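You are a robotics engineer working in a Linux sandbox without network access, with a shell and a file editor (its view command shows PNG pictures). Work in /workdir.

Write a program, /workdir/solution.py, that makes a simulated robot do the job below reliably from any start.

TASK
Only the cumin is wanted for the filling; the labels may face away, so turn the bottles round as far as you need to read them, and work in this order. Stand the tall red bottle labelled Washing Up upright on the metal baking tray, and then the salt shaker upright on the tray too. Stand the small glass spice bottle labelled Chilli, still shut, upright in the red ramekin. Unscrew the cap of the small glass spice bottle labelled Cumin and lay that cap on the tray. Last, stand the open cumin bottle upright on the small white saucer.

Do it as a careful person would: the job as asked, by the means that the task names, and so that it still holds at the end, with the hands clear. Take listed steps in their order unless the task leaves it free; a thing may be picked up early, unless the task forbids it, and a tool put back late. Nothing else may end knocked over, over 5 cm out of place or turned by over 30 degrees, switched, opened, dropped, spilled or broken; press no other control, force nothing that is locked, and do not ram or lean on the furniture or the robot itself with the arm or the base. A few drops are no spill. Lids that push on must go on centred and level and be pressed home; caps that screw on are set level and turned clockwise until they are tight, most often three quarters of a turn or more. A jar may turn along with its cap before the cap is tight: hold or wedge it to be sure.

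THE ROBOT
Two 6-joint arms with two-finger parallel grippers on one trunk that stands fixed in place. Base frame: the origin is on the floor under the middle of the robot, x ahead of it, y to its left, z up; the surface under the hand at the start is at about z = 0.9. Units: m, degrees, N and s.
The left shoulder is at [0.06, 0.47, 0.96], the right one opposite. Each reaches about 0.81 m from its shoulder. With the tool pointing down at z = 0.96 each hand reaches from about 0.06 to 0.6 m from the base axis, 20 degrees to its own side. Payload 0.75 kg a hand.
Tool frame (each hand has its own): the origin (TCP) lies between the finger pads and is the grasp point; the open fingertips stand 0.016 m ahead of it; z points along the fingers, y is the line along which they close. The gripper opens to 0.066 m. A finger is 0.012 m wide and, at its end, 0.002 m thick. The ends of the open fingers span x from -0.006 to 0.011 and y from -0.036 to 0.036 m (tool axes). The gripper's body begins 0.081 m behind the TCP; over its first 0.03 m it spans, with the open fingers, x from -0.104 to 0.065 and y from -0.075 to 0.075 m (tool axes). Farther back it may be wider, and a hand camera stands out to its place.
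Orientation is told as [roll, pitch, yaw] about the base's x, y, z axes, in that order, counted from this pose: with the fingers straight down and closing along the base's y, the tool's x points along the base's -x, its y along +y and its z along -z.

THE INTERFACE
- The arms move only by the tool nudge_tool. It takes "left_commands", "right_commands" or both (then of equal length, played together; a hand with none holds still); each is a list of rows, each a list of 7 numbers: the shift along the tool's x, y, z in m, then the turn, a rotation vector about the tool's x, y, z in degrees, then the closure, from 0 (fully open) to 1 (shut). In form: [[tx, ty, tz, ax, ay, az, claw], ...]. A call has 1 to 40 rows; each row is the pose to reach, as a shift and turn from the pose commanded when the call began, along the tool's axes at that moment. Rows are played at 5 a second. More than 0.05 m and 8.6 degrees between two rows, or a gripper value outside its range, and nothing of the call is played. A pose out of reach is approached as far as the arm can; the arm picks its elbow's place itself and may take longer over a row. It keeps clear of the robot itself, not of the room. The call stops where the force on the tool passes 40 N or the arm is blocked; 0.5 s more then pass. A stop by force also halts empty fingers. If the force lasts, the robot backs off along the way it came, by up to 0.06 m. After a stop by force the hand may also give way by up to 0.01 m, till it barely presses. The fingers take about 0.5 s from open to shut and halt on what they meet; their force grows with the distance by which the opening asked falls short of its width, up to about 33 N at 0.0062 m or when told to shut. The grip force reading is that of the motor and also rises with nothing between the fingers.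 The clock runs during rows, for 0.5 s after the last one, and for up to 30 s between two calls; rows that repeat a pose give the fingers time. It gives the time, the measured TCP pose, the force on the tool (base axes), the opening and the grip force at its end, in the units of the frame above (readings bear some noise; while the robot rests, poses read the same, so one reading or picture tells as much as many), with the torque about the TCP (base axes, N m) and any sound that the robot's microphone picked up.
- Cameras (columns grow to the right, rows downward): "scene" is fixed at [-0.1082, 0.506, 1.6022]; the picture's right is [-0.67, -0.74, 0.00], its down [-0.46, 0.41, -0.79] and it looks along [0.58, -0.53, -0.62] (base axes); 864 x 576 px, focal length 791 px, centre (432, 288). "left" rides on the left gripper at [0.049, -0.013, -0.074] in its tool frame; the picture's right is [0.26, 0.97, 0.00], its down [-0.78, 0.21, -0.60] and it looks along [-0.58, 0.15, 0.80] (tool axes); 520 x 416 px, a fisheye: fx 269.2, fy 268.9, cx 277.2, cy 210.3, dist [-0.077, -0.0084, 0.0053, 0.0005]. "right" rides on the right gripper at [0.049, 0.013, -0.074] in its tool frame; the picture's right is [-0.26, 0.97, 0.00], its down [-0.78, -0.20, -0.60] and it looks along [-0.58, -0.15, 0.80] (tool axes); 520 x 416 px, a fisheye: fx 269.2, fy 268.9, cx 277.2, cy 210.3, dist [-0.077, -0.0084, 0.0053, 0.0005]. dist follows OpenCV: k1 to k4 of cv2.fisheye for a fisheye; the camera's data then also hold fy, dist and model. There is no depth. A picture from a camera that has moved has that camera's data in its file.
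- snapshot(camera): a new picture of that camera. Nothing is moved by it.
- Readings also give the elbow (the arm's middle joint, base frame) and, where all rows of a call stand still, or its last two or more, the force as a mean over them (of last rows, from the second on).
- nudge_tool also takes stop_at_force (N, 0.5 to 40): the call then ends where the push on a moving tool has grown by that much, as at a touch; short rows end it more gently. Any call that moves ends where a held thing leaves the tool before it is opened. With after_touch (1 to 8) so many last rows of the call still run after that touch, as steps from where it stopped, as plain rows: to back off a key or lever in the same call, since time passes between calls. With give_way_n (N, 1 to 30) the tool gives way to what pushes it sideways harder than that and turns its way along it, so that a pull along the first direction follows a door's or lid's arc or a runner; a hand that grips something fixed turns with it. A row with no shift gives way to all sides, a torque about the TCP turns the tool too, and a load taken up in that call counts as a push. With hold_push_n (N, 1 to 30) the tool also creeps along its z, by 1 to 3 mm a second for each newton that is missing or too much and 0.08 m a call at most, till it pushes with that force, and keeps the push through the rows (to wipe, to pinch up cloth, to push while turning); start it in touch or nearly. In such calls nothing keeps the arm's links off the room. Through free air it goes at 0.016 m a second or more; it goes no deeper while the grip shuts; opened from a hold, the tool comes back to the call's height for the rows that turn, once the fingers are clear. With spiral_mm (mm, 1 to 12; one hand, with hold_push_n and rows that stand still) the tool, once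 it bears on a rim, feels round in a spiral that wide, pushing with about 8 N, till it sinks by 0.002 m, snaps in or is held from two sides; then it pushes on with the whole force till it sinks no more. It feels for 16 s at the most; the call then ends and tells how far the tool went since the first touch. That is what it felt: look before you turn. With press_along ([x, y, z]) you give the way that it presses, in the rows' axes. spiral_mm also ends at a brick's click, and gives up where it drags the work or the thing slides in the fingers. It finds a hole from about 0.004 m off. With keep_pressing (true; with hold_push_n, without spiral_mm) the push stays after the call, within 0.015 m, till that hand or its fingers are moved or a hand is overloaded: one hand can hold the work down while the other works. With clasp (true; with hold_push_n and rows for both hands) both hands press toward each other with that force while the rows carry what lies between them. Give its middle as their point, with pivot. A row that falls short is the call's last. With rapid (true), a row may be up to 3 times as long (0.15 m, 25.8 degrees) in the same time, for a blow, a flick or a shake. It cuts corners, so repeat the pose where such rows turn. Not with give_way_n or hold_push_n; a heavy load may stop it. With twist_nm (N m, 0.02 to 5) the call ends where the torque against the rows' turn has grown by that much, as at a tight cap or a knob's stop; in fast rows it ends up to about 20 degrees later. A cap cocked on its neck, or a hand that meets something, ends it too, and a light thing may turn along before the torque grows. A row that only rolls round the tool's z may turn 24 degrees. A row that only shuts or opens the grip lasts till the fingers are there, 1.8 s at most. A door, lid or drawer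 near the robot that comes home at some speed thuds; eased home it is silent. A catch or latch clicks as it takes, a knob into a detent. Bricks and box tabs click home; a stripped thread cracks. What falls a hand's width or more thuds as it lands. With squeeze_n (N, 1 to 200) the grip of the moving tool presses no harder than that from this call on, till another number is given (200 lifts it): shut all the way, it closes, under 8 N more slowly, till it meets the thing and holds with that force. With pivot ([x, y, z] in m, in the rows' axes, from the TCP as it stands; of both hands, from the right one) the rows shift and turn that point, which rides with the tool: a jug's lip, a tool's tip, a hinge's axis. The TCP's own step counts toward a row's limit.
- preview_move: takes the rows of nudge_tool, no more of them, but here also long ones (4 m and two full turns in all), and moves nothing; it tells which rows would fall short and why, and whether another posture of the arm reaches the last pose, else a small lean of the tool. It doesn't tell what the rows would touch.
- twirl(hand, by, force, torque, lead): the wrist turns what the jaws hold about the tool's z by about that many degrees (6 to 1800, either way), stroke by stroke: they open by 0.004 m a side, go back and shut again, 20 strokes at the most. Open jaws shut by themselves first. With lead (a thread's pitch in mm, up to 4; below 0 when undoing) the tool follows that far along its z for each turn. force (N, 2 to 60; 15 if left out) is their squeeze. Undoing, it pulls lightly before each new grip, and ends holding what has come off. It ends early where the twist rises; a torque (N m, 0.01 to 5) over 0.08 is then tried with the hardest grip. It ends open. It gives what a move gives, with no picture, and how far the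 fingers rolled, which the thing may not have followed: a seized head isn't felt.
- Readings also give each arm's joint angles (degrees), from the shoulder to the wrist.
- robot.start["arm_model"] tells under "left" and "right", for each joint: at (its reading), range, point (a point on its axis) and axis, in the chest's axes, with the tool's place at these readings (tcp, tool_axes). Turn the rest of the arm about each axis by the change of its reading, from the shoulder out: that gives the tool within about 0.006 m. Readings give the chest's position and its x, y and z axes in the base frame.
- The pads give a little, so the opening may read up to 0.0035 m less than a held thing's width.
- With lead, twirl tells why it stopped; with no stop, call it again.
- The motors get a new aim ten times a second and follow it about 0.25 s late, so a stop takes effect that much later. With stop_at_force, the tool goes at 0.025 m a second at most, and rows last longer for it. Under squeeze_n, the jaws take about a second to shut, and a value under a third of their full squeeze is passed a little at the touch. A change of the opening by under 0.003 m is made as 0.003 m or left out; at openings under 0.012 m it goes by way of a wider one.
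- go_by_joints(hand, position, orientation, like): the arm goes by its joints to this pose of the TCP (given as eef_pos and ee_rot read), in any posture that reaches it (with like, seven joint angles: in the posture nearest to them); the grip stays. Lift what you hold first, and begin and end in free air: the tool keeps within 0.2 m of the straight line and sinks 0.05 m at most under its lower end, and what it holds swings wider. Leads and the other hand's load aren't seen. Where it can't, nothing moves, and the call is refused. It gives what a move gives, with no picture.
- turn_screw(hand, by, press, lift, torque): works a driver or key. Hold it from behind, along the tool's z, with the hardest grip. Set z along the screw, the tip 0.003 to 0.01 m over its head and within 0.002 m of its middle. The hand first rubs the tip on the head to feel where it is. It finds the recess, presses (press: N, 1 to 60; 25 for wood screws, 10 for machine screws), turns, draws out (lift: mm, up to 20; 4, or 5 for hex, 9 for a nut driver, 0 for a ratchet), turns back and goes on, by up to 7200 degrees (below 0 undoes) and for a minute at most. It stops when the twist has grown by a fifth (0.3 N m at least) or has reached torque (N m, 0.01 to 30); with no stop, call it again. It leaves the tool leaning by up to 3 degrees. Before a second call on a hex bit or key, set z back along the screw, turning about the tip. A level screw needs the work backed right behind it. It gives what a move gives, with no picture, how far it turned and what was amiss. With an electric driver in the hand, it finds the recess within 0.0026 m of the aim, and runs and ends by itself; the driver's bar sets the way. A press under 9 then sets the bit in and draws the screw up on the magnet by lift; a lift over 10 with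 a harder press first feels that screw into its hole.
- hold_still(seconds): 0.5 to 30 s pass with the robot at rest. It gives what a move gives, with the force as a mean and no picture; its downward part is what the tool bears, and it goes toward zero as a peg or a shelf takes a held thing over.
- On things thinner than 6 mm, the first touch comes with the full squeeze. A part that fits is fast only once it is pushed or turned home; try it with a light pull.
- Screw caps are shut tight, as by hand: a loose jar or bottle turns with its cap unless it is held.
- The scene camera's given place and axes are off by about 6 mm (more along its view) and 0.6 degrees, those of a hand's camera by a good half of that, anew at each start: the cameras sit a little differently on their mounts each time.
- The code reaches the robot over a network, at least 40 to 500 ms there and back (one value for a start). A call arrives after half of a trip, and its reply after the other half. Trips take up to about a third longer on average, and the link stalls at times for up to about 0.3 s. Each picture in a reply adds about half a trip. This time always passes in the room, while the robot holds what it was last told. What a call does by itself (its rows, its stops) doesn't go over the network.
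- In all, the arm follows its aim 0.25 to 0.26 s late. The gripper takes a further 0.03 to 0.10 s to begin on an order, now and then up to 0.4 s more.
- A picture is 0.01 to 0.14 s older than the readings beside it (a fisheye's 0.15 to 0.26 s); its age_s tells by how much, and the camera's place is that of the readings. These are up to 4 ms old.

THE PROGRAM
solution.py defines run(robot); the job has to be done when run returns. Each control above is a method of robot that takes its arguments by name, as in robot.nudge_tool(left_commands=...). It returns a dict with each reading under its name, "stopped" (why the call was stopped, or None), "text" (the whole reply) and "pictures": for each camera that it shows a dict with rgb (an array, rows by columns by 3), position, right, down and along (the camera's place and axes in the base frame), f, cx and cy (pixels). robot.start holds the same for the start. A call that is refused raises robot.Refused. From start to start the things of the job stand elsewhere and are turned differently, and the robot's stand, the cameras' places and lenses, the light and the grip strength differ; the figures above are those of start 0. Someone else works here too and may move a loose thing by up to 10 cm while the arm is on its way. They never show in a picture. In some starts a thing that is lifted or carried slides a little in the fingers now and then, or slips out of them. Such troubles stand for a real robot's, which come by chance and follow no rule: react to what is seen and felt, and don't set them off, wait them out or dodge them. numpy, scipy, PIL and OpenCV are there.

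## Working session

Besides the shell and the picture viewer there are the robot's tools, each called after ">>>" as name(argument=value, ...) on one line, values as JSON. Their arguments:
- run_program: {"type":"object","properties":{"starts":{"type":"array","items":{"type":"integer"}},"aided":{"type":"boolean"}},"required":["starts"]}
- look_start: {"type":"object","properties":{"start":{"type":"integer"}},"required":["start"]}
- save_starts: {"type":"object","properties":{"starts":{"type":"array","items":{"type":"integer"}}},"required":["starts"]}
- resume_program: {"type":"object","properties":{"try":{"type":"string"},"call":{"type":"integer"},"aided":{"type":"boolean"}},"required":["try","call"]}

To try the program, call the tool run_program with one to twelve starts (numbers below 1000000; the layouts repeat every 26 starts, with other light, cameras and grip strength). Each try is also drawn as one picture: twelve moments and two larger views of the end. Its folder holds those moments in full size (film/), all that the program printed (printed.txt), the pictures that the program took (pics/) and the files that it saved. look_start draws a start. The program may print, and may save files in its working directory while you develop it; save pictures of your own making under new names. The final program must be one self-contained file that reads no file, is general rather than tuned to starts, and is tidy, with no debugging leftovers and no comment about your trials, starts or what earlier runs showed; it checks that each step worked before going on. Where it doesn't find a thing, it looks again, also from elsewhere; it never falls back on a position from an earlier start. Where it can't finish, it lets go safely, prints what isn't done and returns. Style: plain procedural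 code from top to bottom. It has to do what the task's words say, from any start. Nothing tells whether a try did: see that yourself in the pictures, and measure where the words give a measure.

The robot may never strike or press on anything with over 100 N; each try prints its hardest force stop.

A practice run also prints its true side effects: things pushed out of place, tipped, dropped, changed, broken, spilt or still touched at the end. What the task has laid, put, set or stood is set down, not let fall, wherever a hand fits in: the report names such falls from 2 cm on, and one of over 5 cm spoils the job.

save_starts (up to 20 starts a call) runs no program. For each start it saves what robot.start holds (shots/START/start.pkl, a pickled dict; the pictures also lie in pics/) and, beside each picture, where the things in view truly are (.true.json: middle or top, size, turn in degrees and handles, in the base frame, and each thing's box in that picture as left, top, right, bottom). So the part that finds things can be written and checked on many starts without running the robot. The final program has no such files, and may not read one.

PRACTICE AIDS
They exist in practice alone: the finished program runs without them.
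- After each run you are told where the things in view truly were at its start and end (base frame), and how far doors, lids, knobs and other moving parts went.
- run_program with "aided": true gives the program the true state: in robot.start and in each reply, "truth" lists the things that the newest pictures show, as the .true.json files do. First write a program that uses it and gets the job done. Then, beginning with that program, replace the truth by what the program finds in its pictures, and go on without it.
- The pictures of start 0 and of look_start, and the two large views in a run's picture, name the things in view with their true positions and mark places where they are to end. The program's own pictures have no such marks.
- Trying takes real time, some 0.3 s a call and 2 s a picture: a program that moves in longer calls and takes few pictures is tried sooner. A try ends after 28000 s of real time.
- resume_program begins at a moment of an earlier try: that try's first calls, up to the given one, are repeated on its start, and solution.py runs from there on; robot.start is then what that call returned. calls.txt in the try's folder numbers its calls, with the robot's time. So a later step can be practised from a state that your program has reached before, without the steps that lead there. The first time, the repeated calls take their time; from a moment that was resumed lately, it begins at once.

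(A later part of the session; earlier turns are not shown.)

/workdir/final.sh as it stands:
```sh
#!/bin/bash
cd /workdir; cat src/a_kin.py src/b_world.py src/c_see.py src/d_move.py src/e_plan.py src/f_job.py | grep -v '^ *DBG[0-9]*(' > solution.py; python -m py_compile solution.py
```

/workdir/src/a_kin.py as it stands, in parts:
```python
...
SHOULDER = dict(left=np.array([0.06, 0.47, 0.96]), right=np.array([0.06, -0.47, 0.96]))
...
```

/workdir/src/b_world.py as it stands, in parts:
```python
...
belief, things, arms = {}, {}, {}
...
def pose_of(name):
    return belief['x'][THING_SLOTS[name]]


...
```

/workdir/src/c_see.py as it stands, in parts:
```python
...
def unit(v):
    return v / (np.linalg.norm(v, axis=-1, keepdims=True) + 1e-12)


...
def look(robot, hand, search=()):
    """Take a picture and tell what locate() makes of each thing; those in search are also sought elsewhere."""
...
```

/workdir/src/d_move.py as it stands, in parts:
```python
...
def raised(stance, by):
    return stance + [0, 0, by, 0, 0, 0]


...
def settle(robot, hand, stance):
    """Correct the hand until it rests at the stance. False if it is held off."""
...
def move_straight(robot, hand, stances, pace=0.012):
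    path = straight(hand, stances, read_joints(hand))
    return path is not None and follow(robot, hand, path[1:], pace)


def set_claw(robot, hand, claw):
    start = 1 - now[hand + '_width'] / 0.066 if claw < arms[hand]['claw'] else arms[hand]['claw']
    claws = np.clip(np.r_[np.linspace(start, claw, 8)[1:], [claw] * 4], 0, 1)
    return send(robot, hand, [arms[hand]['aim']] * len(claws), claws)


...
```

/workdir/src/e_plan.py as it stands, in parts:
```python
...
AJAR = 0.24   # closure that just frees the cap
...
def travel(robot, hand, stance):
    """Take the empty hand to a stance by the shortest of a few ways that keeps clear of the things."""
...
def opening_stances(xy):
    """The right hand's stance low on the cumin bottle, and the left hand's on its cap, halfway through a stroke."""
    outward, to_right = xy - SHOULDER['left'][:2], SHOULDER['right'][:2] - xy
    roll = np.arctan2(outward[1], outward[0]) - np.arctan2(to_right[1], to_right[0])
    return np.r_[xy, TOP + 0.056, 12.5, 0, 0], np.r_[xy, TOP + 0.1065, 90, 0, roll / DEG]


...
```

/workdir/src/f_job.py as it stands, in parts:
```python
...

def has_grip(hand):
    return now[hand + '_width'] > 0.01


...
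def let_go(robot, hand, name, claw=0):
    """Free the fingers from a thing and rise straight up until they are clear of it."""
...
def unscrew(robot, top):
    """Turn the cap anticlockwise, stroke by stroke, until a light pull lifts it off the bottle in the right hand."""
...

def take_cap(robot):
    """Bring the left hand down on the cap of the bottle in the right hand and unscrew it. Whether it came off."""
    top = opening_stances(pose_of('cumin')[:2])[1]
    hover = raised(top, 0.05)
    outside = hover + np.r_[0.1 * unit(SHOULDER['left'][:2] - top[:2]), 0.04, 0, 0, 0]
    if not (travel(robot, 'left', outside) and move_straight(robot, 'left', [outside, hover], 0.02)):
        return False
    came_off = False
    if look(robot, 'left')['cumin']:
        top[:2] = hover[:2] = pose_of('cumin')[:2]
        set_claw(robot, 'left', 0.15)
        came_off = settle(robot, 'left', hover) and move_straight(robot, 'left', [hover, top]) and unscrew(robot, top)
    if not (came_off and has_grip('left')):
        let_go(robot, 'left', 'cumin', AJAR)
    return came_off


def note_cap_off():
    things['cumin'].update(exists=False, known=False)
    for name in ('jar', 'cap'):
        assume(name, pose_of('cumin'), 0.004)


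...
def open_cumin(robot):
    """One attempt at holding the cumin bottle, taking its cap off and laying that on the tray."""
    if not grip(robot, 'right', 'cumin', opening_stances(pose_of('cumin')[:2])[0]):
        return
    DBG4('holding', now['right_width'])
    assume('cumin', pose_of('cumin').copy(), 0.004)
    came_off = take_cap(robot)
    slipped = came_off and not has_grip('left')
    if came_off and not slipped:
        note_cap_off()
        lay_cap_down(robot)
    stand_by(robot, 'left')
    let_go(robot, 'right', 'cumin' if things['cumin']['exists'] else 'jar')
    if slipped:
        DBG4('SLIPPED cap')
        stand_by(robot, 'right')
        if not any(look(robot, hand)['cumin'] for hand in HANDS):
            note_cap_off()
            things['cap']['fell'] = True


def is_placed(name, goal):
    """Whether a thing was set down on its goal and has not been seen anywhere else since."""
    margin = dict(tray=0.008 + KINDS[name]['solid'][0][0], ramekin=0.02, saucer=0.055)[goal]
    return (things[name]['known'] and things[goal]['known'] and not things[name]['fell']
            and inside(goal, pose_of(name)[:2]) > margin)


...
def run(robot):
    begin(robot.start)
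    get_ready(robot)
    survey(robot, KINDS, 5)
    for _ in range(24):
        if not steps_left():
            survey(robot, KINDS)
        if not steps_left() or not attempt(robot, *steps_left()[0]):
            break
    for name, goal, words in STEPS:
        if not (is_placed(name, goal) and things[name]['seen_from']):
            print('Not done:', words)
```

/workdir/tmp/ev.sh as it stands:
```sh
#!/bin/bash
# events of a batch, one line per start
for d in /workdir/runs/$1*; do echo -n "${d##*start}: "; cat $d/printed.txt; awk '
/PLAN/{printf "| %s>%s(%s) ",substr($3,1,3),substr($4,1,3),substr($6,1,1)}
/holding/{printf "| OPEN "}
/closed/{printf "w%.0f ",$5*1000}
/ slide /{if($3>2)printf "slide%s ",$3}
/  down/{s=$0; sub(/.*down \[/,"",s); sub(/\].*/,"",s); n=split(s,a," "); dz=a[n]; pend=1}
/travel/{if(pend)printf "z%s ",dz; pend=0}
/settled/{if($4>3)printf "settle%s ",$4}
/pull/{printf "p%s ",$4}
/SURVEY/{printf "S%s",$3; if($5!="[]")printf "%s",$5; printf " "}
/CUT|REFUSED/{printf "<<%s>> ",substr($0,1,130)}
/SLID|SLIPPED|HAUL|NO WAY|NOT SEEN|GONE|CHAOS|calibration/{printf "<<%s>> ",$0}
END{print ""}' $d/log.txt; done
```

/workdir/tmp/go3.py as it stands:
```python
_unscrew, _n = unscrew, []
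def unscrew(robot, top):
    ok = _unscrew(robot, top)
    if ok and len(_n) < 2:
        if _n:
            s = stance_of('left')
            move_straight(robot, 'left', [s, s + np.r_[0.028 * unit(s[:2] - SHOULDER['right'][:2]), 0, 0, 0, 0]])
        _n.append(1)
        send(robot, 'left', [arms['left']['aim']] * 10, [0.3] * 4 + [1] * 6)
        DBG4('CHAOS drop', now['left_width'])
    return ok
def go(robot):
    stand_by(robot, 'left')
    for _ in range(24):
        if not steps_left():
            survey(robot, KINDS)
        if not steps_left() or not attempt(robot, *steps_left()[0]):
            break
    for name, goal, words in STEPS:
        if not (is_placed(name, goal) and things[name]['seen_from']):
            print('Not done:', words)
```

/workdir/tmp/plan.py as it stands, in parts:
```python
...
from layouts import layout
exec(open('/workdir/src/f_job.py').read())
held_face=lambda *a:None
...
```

```bash
cd /workdir && tmp/ev.sh 021; grep -v "travel\|  down" runs/021_start0/log.txt | cut -c1-170 | head -70
```

```text
0: Not done: unscrew the cap of the cumin bottle and lay it on the tray
w40 | OPEN p-0.4 p10.9 <<514 CHAOS drop 0.0>> z11.9 S9['cap'] | jar>sau(l) w39 z-4.5 S2 S9['cap'] | cap>tra(N) | cap>cou(r) <<799 NOT SEEN cap>> S9['cap'] S9['cap'] | cap>tra(N) | cap>cou(r) <<908 NOT SEEN cap>> S9['cap'] S9['cap'] 
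407 look#0 r cum 1.00/1.0 s0 | ram 0.41/0.3 s2 | chi 0.61/0.4 s2 | tra 0.79/0.8 s3 | sal 0.33/0.6 X
415 settled right 2 [-0.  -0.2 -2.2]
419 settled right 0 [ 0.5 -0.8 -0. ]
422 closed right cumin 0.0397 32.2
422 holding 0.0397
432 look#1 l cum 0.69/0.5 s2 | ram 0.66/0.6 s17 | chi 0.39/0.6 X | tra 0.41/0.2 s4 | sal 0.06/0.1 X
436 settled left 1 [ 0.3 -0.5  2.2]
443 settled left 0 [ 0.2 -0.  -1.7]
460 settled left 0 [-0.2 -0.3  0.9]
478 settled left 0 [-0.2 -0.9 -1.2]
488 pull 2 -0.4 0.0367 0.0378
498 settled left 0 [-0.  -1.1  1.4]
508 pull 3 10.9 0.0374 0.0378
514 CHAOS drop 0.0
521 face#2 l 
526 way [[0.399, 0.208, 1.064, 89.731, 0.0, -0.119], [0.399, 0.208, 0.955, 89.731, 0.0, -0.119], [0.495, 0.271, 0.972, 84.865, 10.0, -0.059], [0.591, 0.335, 0.972, 80.0, 
564 settled left 0 [ 0.5 -0.5  1.2]
564 carried 0.0659
565 look#3 l bot 0.16/0.2 X | tra 0.36/0.4 s57 X | sal 0.48/0.3 X
597 look#4 l cap 0.00/1.0 G0.56/0.4(0.38,0.05) X | jar 0.68/1.0 s6 | sau 0.95/0.6 s1 | bot 0.38/0.5 s1 | ram 0.92/0.6 s0 | chi 0.26/0.8 G0.50/0.9(0.84,-0.05) X | tra 0.99
599 look#5 r jar 0.74/0.5 s1 | sau 1.00/1.0 s2 | bot 0.95/1.0 s0 | ram 0.93/0.6 s0 | chi 1.00/0.7 s0 | tra 0.77/0.6 s0 | sal 0.45/0.8 G0.54/0.5(0.68,0.00) X
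604 look#6 l jar 0.77/1.0 s0 | sau 0.91/1.0 s1 | bot 0.88/1.0 s0 | ram 0.17/0.1 X | tra 0.99/0.7 s2 | sal 1.00/0.8 s0
609 look#7 l jar 0.67/1.0 s3 | sau 0.90/1.0 s1 | bot 0.88/1.0 s2 | ram 0.91/0.6 s0 | chi 0.46/0.7 s1 | tra 0.99/0.6 s14 | sal 0.77/0.9 s0
617 look#8 r cap 0.00/1.0 G0.07/0.2(0.38,0.21) X | jar 0.70/1.0 s1 | sau 1.00/1.0 s0 | bot 0.89/1.0 s0 | ram 0.93/0.6 s0 | chi 1.00/0.7 s0 | tra 0.77/0.7 s0 | sal 0.42/0.
622 look#9 r jar 0.66/1.0 s0 | sau 0.86/0.5 s1 | bot 0.93/1.0 s1 | ram 0.97/0.7 s0 | chi 1.00/0.7 s0 | tra 0.85/0.5 s0 | sal 0.31/0.4 X
630 look#10 l sau 0.82/0.6 s3 | bot 0.89/1.0 s8 | ram 0.99/0.6 s0 | chi 0.27/0.6 G0.50/0.9(0.53,-0.31) X | tra 1.00/0.6 s2 | sal 1.00/0.9 s0
636 look#11 l jar 0.79/1.0 s4 | sau 0.96/0.6 s1 | ram 0.87/0.5 s1 | chi 0.10/0.5 G0.45/0.6(0.50,-0.16) X | tra 1.00/0.7 s4 | sal 1.00/0.6 s0
641 look#12 l bot 0.42/0.3 s3 | ram 0.90/0.6 s1 | chi 0.07/0.7 G0.42/0.6(0.61,-0.14) X | tra 0.98/0.9 s1 | sal 1.00/0.9 s0
645 SURVEY 9 missing ['cap']
645 PLAN jar saucer 0 left [0.354, 0.113, 0.962, 30.0, 0.0, 0.0]
651 look#13 l jar 0.77/1.0 s6 | sau 0.71/0.5 s15 | ram 0.64/0.5 s1 | chi 0.53/0.9 X | tra 0.48/0.3 s1 | sal 0.42/0.6 X
655 settled left 0 [-0.6  0.2 -0.2]
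659 settled left 0 [-1.1  0.6 -0.7]
662 closed left jar 0.0389 32.9
663 face#14 l 
666 lifted 0.0389
667 face#15 l 
667 slide 0 0.99 0.99 0.0389
667 way [[0.351, 0.112, 0.996, 29.953, -0.081, -0.205], [0.351, 0.112, 0.996, 29.953, -0.081, -0.205], [0.393, 0.005, 1.009, 29.977, -0.04, -0.102], [0.435, -0.102, 1.015
707 settled left 0 [-0.3  0.  -1.8]
707 carried 0.0389
708 look#16 l sau 0.27/0.3 X | ram 0.36/0.4 s20 | chi 0.81/0.9 s7
710 look#17 r sau 1.00/0.6 s0 | bot 0.95/0.9 s0 | ram 0.57/0.4 s0 | chi 1.00/0.7 s0 | tra 0.36/0.3 s1
711 face#18 l 
711 slide 0 0.87 0.87 0.0389
741 look#19 l cap 0.00/1.0 G0.92/0.6(0.46,-0.20) X | jar 0.89/0.8 s2 | sau 0.98/0.6 s4 | bot 0.14/0.3 X | ram 0.95/0.6 s1 | chi 0.28/0.8 G0.46/0.9(0.84,-0.05) X | tra 1.0
743 look#20 r jar 0.79/1.0 s4 | sau 1.00/0.8 s0 | bot 0.95/1.0 s0 | ram 0.94/0.6 s0 | chi 1.00/0.7 s0 | tra 0.73/0.6 s0 | sal 0.28/0.8 G0.53/0.5(0.68,0.00) X
743 SURVEY 2 missing []
744 look#21 l cap 0.00/1.0 G0.93/0.6(0.47,-0.21) X | jar 0.89/0.8 s3 | sau 0.83/0.8 s0 | bot 0.19/0.4 X | ram 0.96/0.6 s0 | chi 0.26/0.8 G0.49/0.9(0.84,-0.05) X | tra 0.9
746 look#22 r jar 0.79/1.0 s1 | sau 1.00/0.8 s0 | bot 0.95/1.0 s0 | ram 0.91/0.6 s0 | chi 1.00/0.7 s0 | tra 0.74/0.6 s0 | sal 0.26/0.8 G0.55/0.5(0.68,0.00) X
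751 look#23 l cap 0.00/1.0 G0.99/1.0(0.48,-0.24) | jar 1.00/0.8 s1 | sau 0.88/1.0 s0 | bot 0.89/1.0 s0 | ram 0.17/0.1 X | tra 0.99/0.6 s0 | sal 1.00/0.8 s0
756 look#24 l jar 0.81/0.9 s3 | sau 0.98/0.8 s0 | bot 0.89/1.0 s0 | ram 0.91/0.6 s0 | chi 0.47/0.7 G0.66/0.9(0.82,-0.13) X | tra 1.00/0.6 s0 | sal 0.80/0.9 s0
765 look#25 r jar 0.74/1.0 s1 | sau 0.99/0.8 s1 | bot 0.89/1.0 s0 | ram 0.93/0.6 s0 | chi 1.00/0.8 s0 | tra 0.78/0.8 s0 | sal 0.18/0.7 G0.50/0.6(0.70,-0.04) X
770 look#26 r jar 0.76/0.8 s52 s4 | sau 0.87/0.5 s1 | bot 0.93/1.0 s1 | ram 0.97/0.7 s0 | chi 1.00/0.6 s0 | tra 0.88/0.6 s0 | sal 0.29/0.3 X
778 look#27 l cap 0.29/0.2 X | jar 0.85/0.9 s9 | sau 0.71/0.6 s23 | bot 0.91/1.0 s6 | ram 1.00/0.6 s2 | chi 0.27/0.6 G0.49/0.9(0.54,-0.31) X | tra 1.00/0.7 s1 | sal 1.00/
784 look#28 l jar 0.99/0.6 s7 | sau 0.98/0.6 s5 | bot 0.29/0.2 X | ram 0.86/0.5 s1 | chi 0.12/0.5 G0.47/0.7(0.51,-0.18) X | tra 1.00/0.7 s1 | sal 1.00/0.6 s0
789 look#29 l bot 0.48/0.3 s2 | ram 0.90/0.6 s1 | chi 0.07/0.7 G0.43/0.6(0.60,-0.14) X | tra 0.98/0.9 s0 | sal 1.00/0.9 s0
792 SURVEY 9 missing ['cap']
792 PLAN cap tray 0 None None
792 PLAN cap counter 0 right [0.482, -0.242, 0.92, 90.0, 0.0, 0.0]
799 look#30 r cap 0.00/0.8 X | jar 0.21/0.2 X | sau 0.85/0.5 s9 | bot 0.00/0.1 X | ram 0.46/0.3 s3 | chi 0.92/0.7 s2 | tra 0.20/0.1 X
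799 NOT SEEN cap
804 look#31 l jar 0.94/0.7 s18 | sau 0.98/0.6 s6 | bot 0.26/0.4 X | ram 0.93/0.6 s1 | chi 0.28/0.8 G0.50/0.9(0.84,-0.05) X | tra 1.00/0.9 s1 | sal 1.00/0.9 s0
806 look#32 r cap 0.00/1.0 G0.61/1.0(0.48,-0.06) X | jar 0.79/1.0 s6 | sau 0.85/1.0 s10 | bot 0.94/1.0 s5 | ram 0.87/0.6 s1 | chi 1.00/0.7 s0 | tra 0.74/0.6 s0 | sal 0.32
811 look#33 l jar 1.00/0.8 s2 | sau 0.96/0.8 s3 | bot 0.90/1.0 s0 | ram 0.17/0.1 X | tra 0.99/0.7 s1 | sal 1.00/0.8 s0
816 look#34 l cap 0.03/0.6 G0.09/0.2(0.49,-0.21) X | jar 0.81/1.0 s9 | sau 0.97/0.8 s6 | bot 0.89/1.0 s0 | ram 0.93/0.6 s0 | chi 0.47/0.7 G0.65/0.9(0.81,-0.13) X | tra 1.
824 look#35 r jar 0.76/1.0 s6 | sau 0.99/0.8 s4 | bot 0.89/1.0 s0 | ram 0.94/0.6 s1 | chi 1.00/0.8 s1 | tra 0.79/0.8 s0 | sal 0.32/0.8 G0.50/0.6(0.70,-0.04) X
829 look#36 r jar 0.73/0.8 s50 s4 | sau 0.86/0.5 s1 | bot 0.93/1.0 s1 | ram 0.99/0.6 s0 | chi 1.00/0.7 s0 | tra 0.88/0.6 s0 | sal 0.27/0.3 X
837 look#37 l cap 0.24/0.3 X | jar 0.85/0.9 s9 | sau 0.66/0.5 s25 X | bot 0.91/1.0 s15 | ram 0.99/0.6 s13 | chi 0.28/0.6 G0.51/0.9(0.54,-0.31) X | tra 0.98/0.7 s2 | sal 1
843 look#38 l jar 0.94/0.6 s7 | sau 0.92/0.6 s7 | bot 0.12/0.1 X | ram 0.88/0.6 s2 | chi 0.13/0.5 G0.44/0.6(0.50,-0.17) X | tra 1.00/0.7 s1 | sal 1.00/0.7 s0
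```

```bash
cd /workdir && grep -h "missing \['" runs/01[4-9]*/log.txt runs/020*/log.txt | cut -c1-80; grep -l "missing \['" runs/01[4-9]*/log.txt; python - <<'EOF'
def edit(path, pairs):
    s = open(path).read()
    for a, b in pairs:
        assert s.count(a) == 1, (path, s.count(a), a)
        s = s.replace(a, b)
    open(path, 'w').write(s)
s=open('src/f_job.py').read()
a=s.index("def take_cap(robot):"); b=s.index("def note_cap_off():")
s=s[:a]+'''def take_cap(robot):
    """Unscrew the cap of the bottle in the right hand. Tells whether it is 'held', has 'slipped' or is still 'on'."""
    top = opening_stances(pose_of('cumin')[:2])[1]
    hover = raised(top, 0.05)
    outside = hover + np.r_[0.1 * unit(SHOULDER['left'][:2] - top[:2]), 0.04, 0, 0, 0]
    outcome = 'on'
    if not (travel(robot, 'left', outside) and move_straight(robot, 'left', [outside, hover], 0.02)):
        return outcome
    if look(robot, 'left')['cumin']:
        top[:2] = hover[:2] = pose_of('cumin')[:2]
        set_claw(robot, 'left', 0.15)
        if settle(robot, 'left', hover) and move_straight(robot, 'left', [hover, top]) and unscrew(robot, top):
            outcome = 'held' if has_grip('left') else 'slipped'
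    if outcome != 'held':
        let_go(robot, 'left', 'cumin', AJAR)
    return outcome


'''+s[b:]
open('src/f_job.py','w').write(s)
edit('src/f_job.py',[
("""    came_off = take_cap(robot)
    slipped = came_off and not has_grip('left')
    if came_off and not slipped:
""","""    outcome = take_cap(robot)
    if outcome == 'held':
"""),
("""    let_go(robot, 'right', 'cumin' if things['cumin']['exists'] else 'jar')
    if slipped:
""","""    let_go(robot, 'right', 'jar' if outcome == 'held' else 'cumin')
    if outcome == 'slipped':
"""),
('''    """Whether a thing was set down on its goal and has not been seen anywhere else since."""''','''    """Whether a thing was last seen on its goal, and has not just fallen there."""'''),
("""    return (things[name]['known'] and things[goal]['known'] and not things[name]['fell']
""","""    return (things[name]['seen_from'] and things[goal]['known'] and not things[name]['fell']
"""),
("""        if not (is_placed(name, goal) and things[name]['seen_from']):
""","""        if not is_placed(name, goal):
"""),
("def has_grip(hand):\n", 'def has_grip(hand):\n    """Whether the shut fingers have something between them."""\n'),
])
EOF
python mkres.py 019_start0 41 tmp/go3.py
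```

```text
310 SURVEY 9 missing ['salt']
535 SURVEY 9 missing ['salt']
745 SURVEY 9 missing ['jar']
794 SURVEY 9 missing ['jar']
runs/017_start14/log.txt
runs/017_start20/log.txt
runs/019_start0 call ['202']
```

```bash
cd /workdir && sed -i 's/"""Whether the shut fingers have something between them."""/"""Whether the fingers are apart, as they stay when they are shut on something."""/' src/f_job.py && python mkres.py 019_start0 41 tmp/go3.py; for d in runs/018* runs/019*; do echo -n "${d##*start}: "; awk '/PLAN salt tray/{on=1;next} on&&/SURVEY/{exit} on&&/  down/{go=1} go&&/look#/{s=$0; if(match(s,/sal [0-9].*/)) printf "[%s %s] ",$3,substr(s,RSTART+4,RLENGTH)} END{print ""}' $d/log.txt; done
```

```text
runs/019_start0 call ['202']
105: [l 1.00/0.9 s0] [r 0.32/0.8 G0.42/0.6(0.65,0.16) X] [l 1.00/0.9 s0] 
126: [l 1.00/0.9 s0] [r 0.56/0.8 G0.58/0.8(0.58,0.13) X] [l 0.72/0.5 s0] 
14: [l 0.90/0.9 s0] [r 0.70/0.9 G0.69/0.9(0.65,0.08) X] [l 1.00/0.7 s0] 
20: [l 1.00/0.9 s0] [r 0.51/0.8 G0.54/0.5(0.68,0.15) X] [l 0.87/0.9 s0] 
426969: [l 1.00/0.9 s0] [r 0.77/0.8 G0.74/0.8(0.59,0.14) X] [l 0.38/0.2 X] [l 0.83/0.9 s0] 
905751: [l 1.00/0.9 s0] [r 0.30/0.5 X] [l 0.36/0.5 G0.46/0.6(0.29,-0.14) X] [l 0.97/0.9 s0] 
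0: [l 1.00/0.9 s0] [r 0.43/0.5 G0.41/0.5(0.62,0.25) X] [l 1.00/0.8 s0] 
14: [l 1.00/0.9 s0] [r 0.70/0.9 G0.69/0.5(0.62,0.34) X] [l 0.86/0.8 G0.84/0.7(0.66,0.10)] 
20: [l 1.00/0.9 s0] [r 0.55/0.8 G0.62/0.5(0.68,0.14) X] [l 0.97/0.9 s0] 
3: [l 1.00/0.9 s0] [r 0.59/0.8 G0.58/0.8(0.59,0.14) X] [l 0.25/0.2 X] [l 0.93/0.9 s0] 
7: [l 1.00/0.9 s0] [r 0.47/0.7 G0.51/0.4(0.65,0.17) X] [l 0.12/0.5 X] [l 1.00/0.9 s0] 
9: [l 1.00/0.9 s0] [r 0.38/0.8 G0.57/0.6(0.65,0.14) X] [l 1.00/0.9 s0] 
```

>>> resume_program(try="019_start0", call=202)

```text
start 0: the program ran to its end; ended at 760 s after 157 calls; force stops 0; side effects: none; picture: runs/022_start0/film.png
truly, at the start (base frame, m): washing-up liquid middle [0.36, 0.327, 1.012], turned 112.0 degrees; baking tray middle [0.66, 0.23, 0.909], turned -90.0 degrees; salt shaker middle [0.38, 0.21, 0.944], turned 90.0 degrees; spice jar middle [0.473, 0.101, 0.95], turned 132.0 degrees; ramekin middle [0.58, -0.05, 0.923], turned -90.0 degrees; spice jar middle [0.352, 0.114, 0.95], turned -95.0 degrees; saucer middle [0.43, -0.11, 0.91], turned -90.0 degrees; lid middle [0.352, 0.114, 0.994], turned -95.0 degrees; lid middle [0.473, 0.101, 0.994], turned 132.0 degrees; dough scrap middle [0.602, -0.595, 0.904]; dough round middle [0.624, -0.554, 0.906]; round dough cutter middle [0.652, -0.482, 0.925], turned -83.0 degrees; top left chest drawer middle [0.498, 0.175, 0.78], slid to 0.0 (shut 0.0, open 0.475); dough round middle [0.634, -0.614, 0.905]
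truly, at the end (base frame, m): washing-up liquid middle [0.683, 0.242, 1.016], turned 118.0 degrees; baking tray middle [0.66, 0.23, 0.909], turned -90.0 degrees; salt shaker middle [0.568, 0.187, 0.948], turned 100.0 degrees; spice jar middle [0.585, -0.048, 0.958], turned 86.0 degrees; ramekin middle [0.58, -0.05, 0.923], turned -90.0 degrees; spice jar middle [0.426, -0.111, 0.956], turned -96.0 degrees; saucer middle [0.43, -0.11, 0.91], turned -90.0 degrees; lid middle [0.585, -0.048, 1.002], turned 86.0 degrees; lid middle [0.589, 0.324, 0.913], turned 167.0 degrees
truly, parts that move: top left chest drawer slides from 0 (shut) to 475 (open) mm: 0 at the start, 0 to 0 on the way, 0 at the end; second left chest drawer slides from 0 (shut) to 475 (open) mm: 0 at the start, 0 to 0 on the way, 0 at the end; cooker oven dial turns from 0 (shut) to 260 (open) degrees: 0 at the start, 0 to 0 on the way, 0 at the end; cooker front right knob turns from 180 (shut) to 0 (open) degrees: 180 at the start, 180 to 180 on the way, 180 at the end
```

```bash
cd /workdir && tmp/ev.sh 022; grep -v "travel\|  down\|settled" runs/022_start0/log.txt | cut -c1-150 | head -50
```

```text
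0: w40 | OPEN p0.0 p10.2 <<515 CHAOS drop 0.0>> <<531 SLIPPED cap>> S2 | cap>tra(l) w38 z7.8 S2 | jar>sau(l) w38 z-4.7 S2 S4 
407 look#0 r cum 1.00/1.0 s0 | ram 0.41/0.3 s2 | chi 0.58/0.4 s2 | tra 0.80/0.8 s4 | sal 0.23/0.5 X
419 closed right cumin 0.0397 32.5
419 holding 0.0397
428 look#1 l cum 0.71/0.4 s2 | sau 0.13/0.1 X | ram 0.64/0.6 s11 | chi 0.37/0.6 X | tra 0.41/0.2 s4 | sal 0.09/0.1 X
488 pull 2 0.0 0.0378 0.0391
509 pull 3 10.2 0.0372 0.0391
515 CHAOS drop 0.0
531 SLIPPED cap
537 look#2 l cum 0.01/1.0 X | sau 1.00/0.7 s4 | bot 0.51/0.5 s8 | ram 0.76/0.5 s3 | chi 0.26/0.6 X | tra 0.94/0.9 s7 | sal 1.00/0.9 s0
539 look#3 r cum 0.00/0.3 X | sau 1.00/1.0 s1 | bot 0.95/1.0 s0 | ram 0.84/0.6 s0 | chi 1.00/0.7 s0 | tra 0.70/0.5 s0 | sal 0.28/0.8 X
540 look#4 l cap 0.01/1.0 G0.87/1.0(0.34,0.03) | jar 0.81/1.0 s1 | sau 1.00/0.7 s1 | bot 0.51/0.5 s7 | ram 0.78/0.5 s1 | chi 0.27/0.6 G0.51/0.9(0.85,-
542 look#5 r cap 0.90/1.0 s3 | jar 0.95/0.6 s1 | sau 1.00/1.0 s1 | bot 0.95/1.0 s0 | ram 0.85/0.6 s0 | chi 1.00/0.7 s1 | tra 0.66/0.5 s0 | sal 0.23/0.
542 SURVEY 2 missing []
542 PLAN cap tray 0 left [0.336, 0.036, 0.92, 90.0, 0.0, 0.0]
548 look#6 l cap 0.85/1.0 s2 | jar 0.71/0.4 s12 | sau 0.67/1.0 s1 | ram 0.03/0.2 X | tra 0.10/0.1 X
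566 closed left cap 0.038 32.2
567 face#7 l 
570 lifted 0.0378
570 way [[0.337, 0.035, 0.96, 89.649, 0.0, -0.09], [0.337, 0.035, 1.018, 89.649, 0.0, -0.09], [0.495, 0.159, 1.034, 84.825, 10.0, -0.045], [0.591, 0.3
618 carried 0.0378
620 look#8 l tra 0.54/0.3 s40 X | sal 1.00/0.7 s2
621 look#9 r jar 0.98/0.7 s2 | sau 1.00/1.0 s0 | bot 0.95/1.0 s0 | ram 0.91/0.6 s0 | chi 1.00/0.7 s0 | tra 0.67/0.4 s1 | sal 0.35/0.8 X
642 look#10 l cap 0.80/1.0 s1 | jar 0.88/1.0 s0 | sau 0.99/0.7 s0 | bot 0.47/0.5 s21 | ram 0.78/0.5 s3 | chi 0.28/0.8 G0.44/0.9(0.85,-0.06) X | tra 0.
644 look#11 r cap 0.47/0.4 s2 | jar 0.99/0.6 s0 | sau 0.99/1.0 s0 | bot 0.96/1.0 s0 | ram 0.94/0.6 s0 | chi 1.00/0.7 s0 | tra 0.66/0.5 s0 | sal 0.22/0
644 SURVEY 2 missing []
644 PLAN jar saucer 0 left [0.354, 0.117, 0.962, 30.0, 0.0, 0.0]
650 look#12 l cap 0.00/0.2 X | jar 0.82/1.0 s8 | sau 0.69/0.4 s3 | ram 0.53/0.4 s1 | chi 0.51/0.9 X | tra 0.49/0.3 s1 | sal 0.21/0.5 X
661 closed left jar 0.038 32.1
662 face#13 l 
665 lifted 0.038
666 face#14 l 
666 slide 0 0.99 0.99 0.038
666 way [[0.354, 0.116, 0.996, 30.07, 0.221, 0.256], [0.354, 0.116, 0.996, 30.07, 0.221, 0.256], [0.395, 0.006, 1.007, 30.035, 0.11, 0.128], [0.435, -
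709 carried 0.038
710 look#15 l sau 0.27/0.2 X | ram 0.37/0.4 s21 | chi 0.82/0.9 s4
712 look#16 r sau 1.00/0.6 s0 | bot 0.95/0.9 s0 | ram 0.57/0.4 s0 | chi 1.00/0.7 s0 | tra 0.37/0.3 s0
713 face#17 l 
713 slide 0 0.87 0.87 0.038
742 look#18 l cap 0.85/1.0 s7 | jar 1.00/0.8 s1 | sau 0.99/0.6 s3 | bot 0.20/0.3 X | ram 0.95/0.6 s0 | chi 0.28/0.8 G0.51/0.9(0.84,-0.06) X | tra 1.00
743 look#19 r cap 0.46/0.4 s0 | jar 0.91/1.0 s6 | sau 1.00/0.8 s0 | bot 0.96/1.0 s0 | ram 0.92/0.6 s0 | chi 1.00/0.7 s0 | tra 0.67/0.5 s0 | sal 0.20/0
743 SURVEY 2 missing []
744 look#20 l cap 0.88/1.0 s0 | jar 0.98/0.8 s0 | sau 1.00/0.6 s0 | bot 0.20/0.3 X | ram 0.96/0.6 s0 | chi 0.28/0.8 G0.48/0.9(0.84,-0.06) X | tra 1.00
746 look#21 r cap 0.41/0.4 s0 | jar 0.91/1.0 s1 | sau 1.00/0.8 s0 | bot 0.95/1.0 s0 | ram 0.86/0.6 s0 | chi 1.00/0.7 s0 | tra 0.68/0.5 s0 | sal 0.23/0
751 look#22 l cap 0.67/1.0 s0 | jar 0.96/1.0 s1 | sau 1.00/0.8 s0 | bot 0.89/1.0 s1 | ram 0.14/0.1 X | tra 1.00/0.6 s0 | sal 1.00/0.8 s0
756 look#23 l cap 0.81/1.0 s1 | jar 0.99/1.0 s2 | sau 1.00/0.8 s0 | bot 0.89/1.0 s0 | ram 0.87/0.6 s0 | chi 0.47/0.7 s1 | tra 1.00/0.7 s0 | sal 0.79/0
760 SURVEY 4 missing []
760 cpu 7.017984309
```

```bash
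cd /workdir && ./final.sh && awk 'length>120{print NR": "length}' solution.py; grep -n "DBG\|pickle\|open(\|traceback\|truth" solution.py; python - <<'EOF'
import ast,re,numpy as np
src=open('/workdir/solution.py').read(); t=ast.parse(src)
names=[n.name for n in t.body if isinstance(n,ast.FunctionDef)]+[x.id for n in t.body if isinstance(n,ast.Assign) for tg in n.targets for x in ast.walk(tg) if isinstance(x,ast.Name)]
print('unused:',[n for n in names if len(re.findall(r'\b'+n+r'\b',src))<2])
import builtins
glob=set(names)|{'cv2','np','cKDTree','Rot'}|set(dir(builtins))
for f in t.body:
    if isinstance(f,ast.FunctionDef):
        st={x.id for x in ast.walk(f) if isinstance(x,ast.Name) and isinstance(x.ctx,ast.Store)}|{a.arg for x in ast.walk(f) if isinstance(x,ast.arguments) for a in x.args+([x.vararg] if x.vararg else [])}|{x.name for x in ast.walk(f) if isinstance(x,ast.FunctionDef)}
        ld={x.id for x in ast.walk(f) if isinstance(x,ast.Name) and isinstance(x.ctx,ast.Load)}
        if ld-st-glob or st-ld-{'_',f.name}: print(f.name,'undefined',ld-st-glob,'unused',st-ld-{'_',f.name})
r=np.random.default_rng(2812)
print([int(26*r.integers(100,38000)+l) for l in r.permutation(26)])
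EOF
cp solution.py tmp/final_v1.py; md5sum solution.py
```

```text
unused: ['run']
[484730, 827985, 195723, 329554, 643438, 212238, 163107, 847345, 346565, 578796, 234678, 264622, 929699, 585937, 656680, 539170, 960823, 721565, 238911, 128313, 608823, 309366, 840490, 596020, 685678, 514799]
dcbc022cab74e8ae31d55905701ef987  solution.py
```

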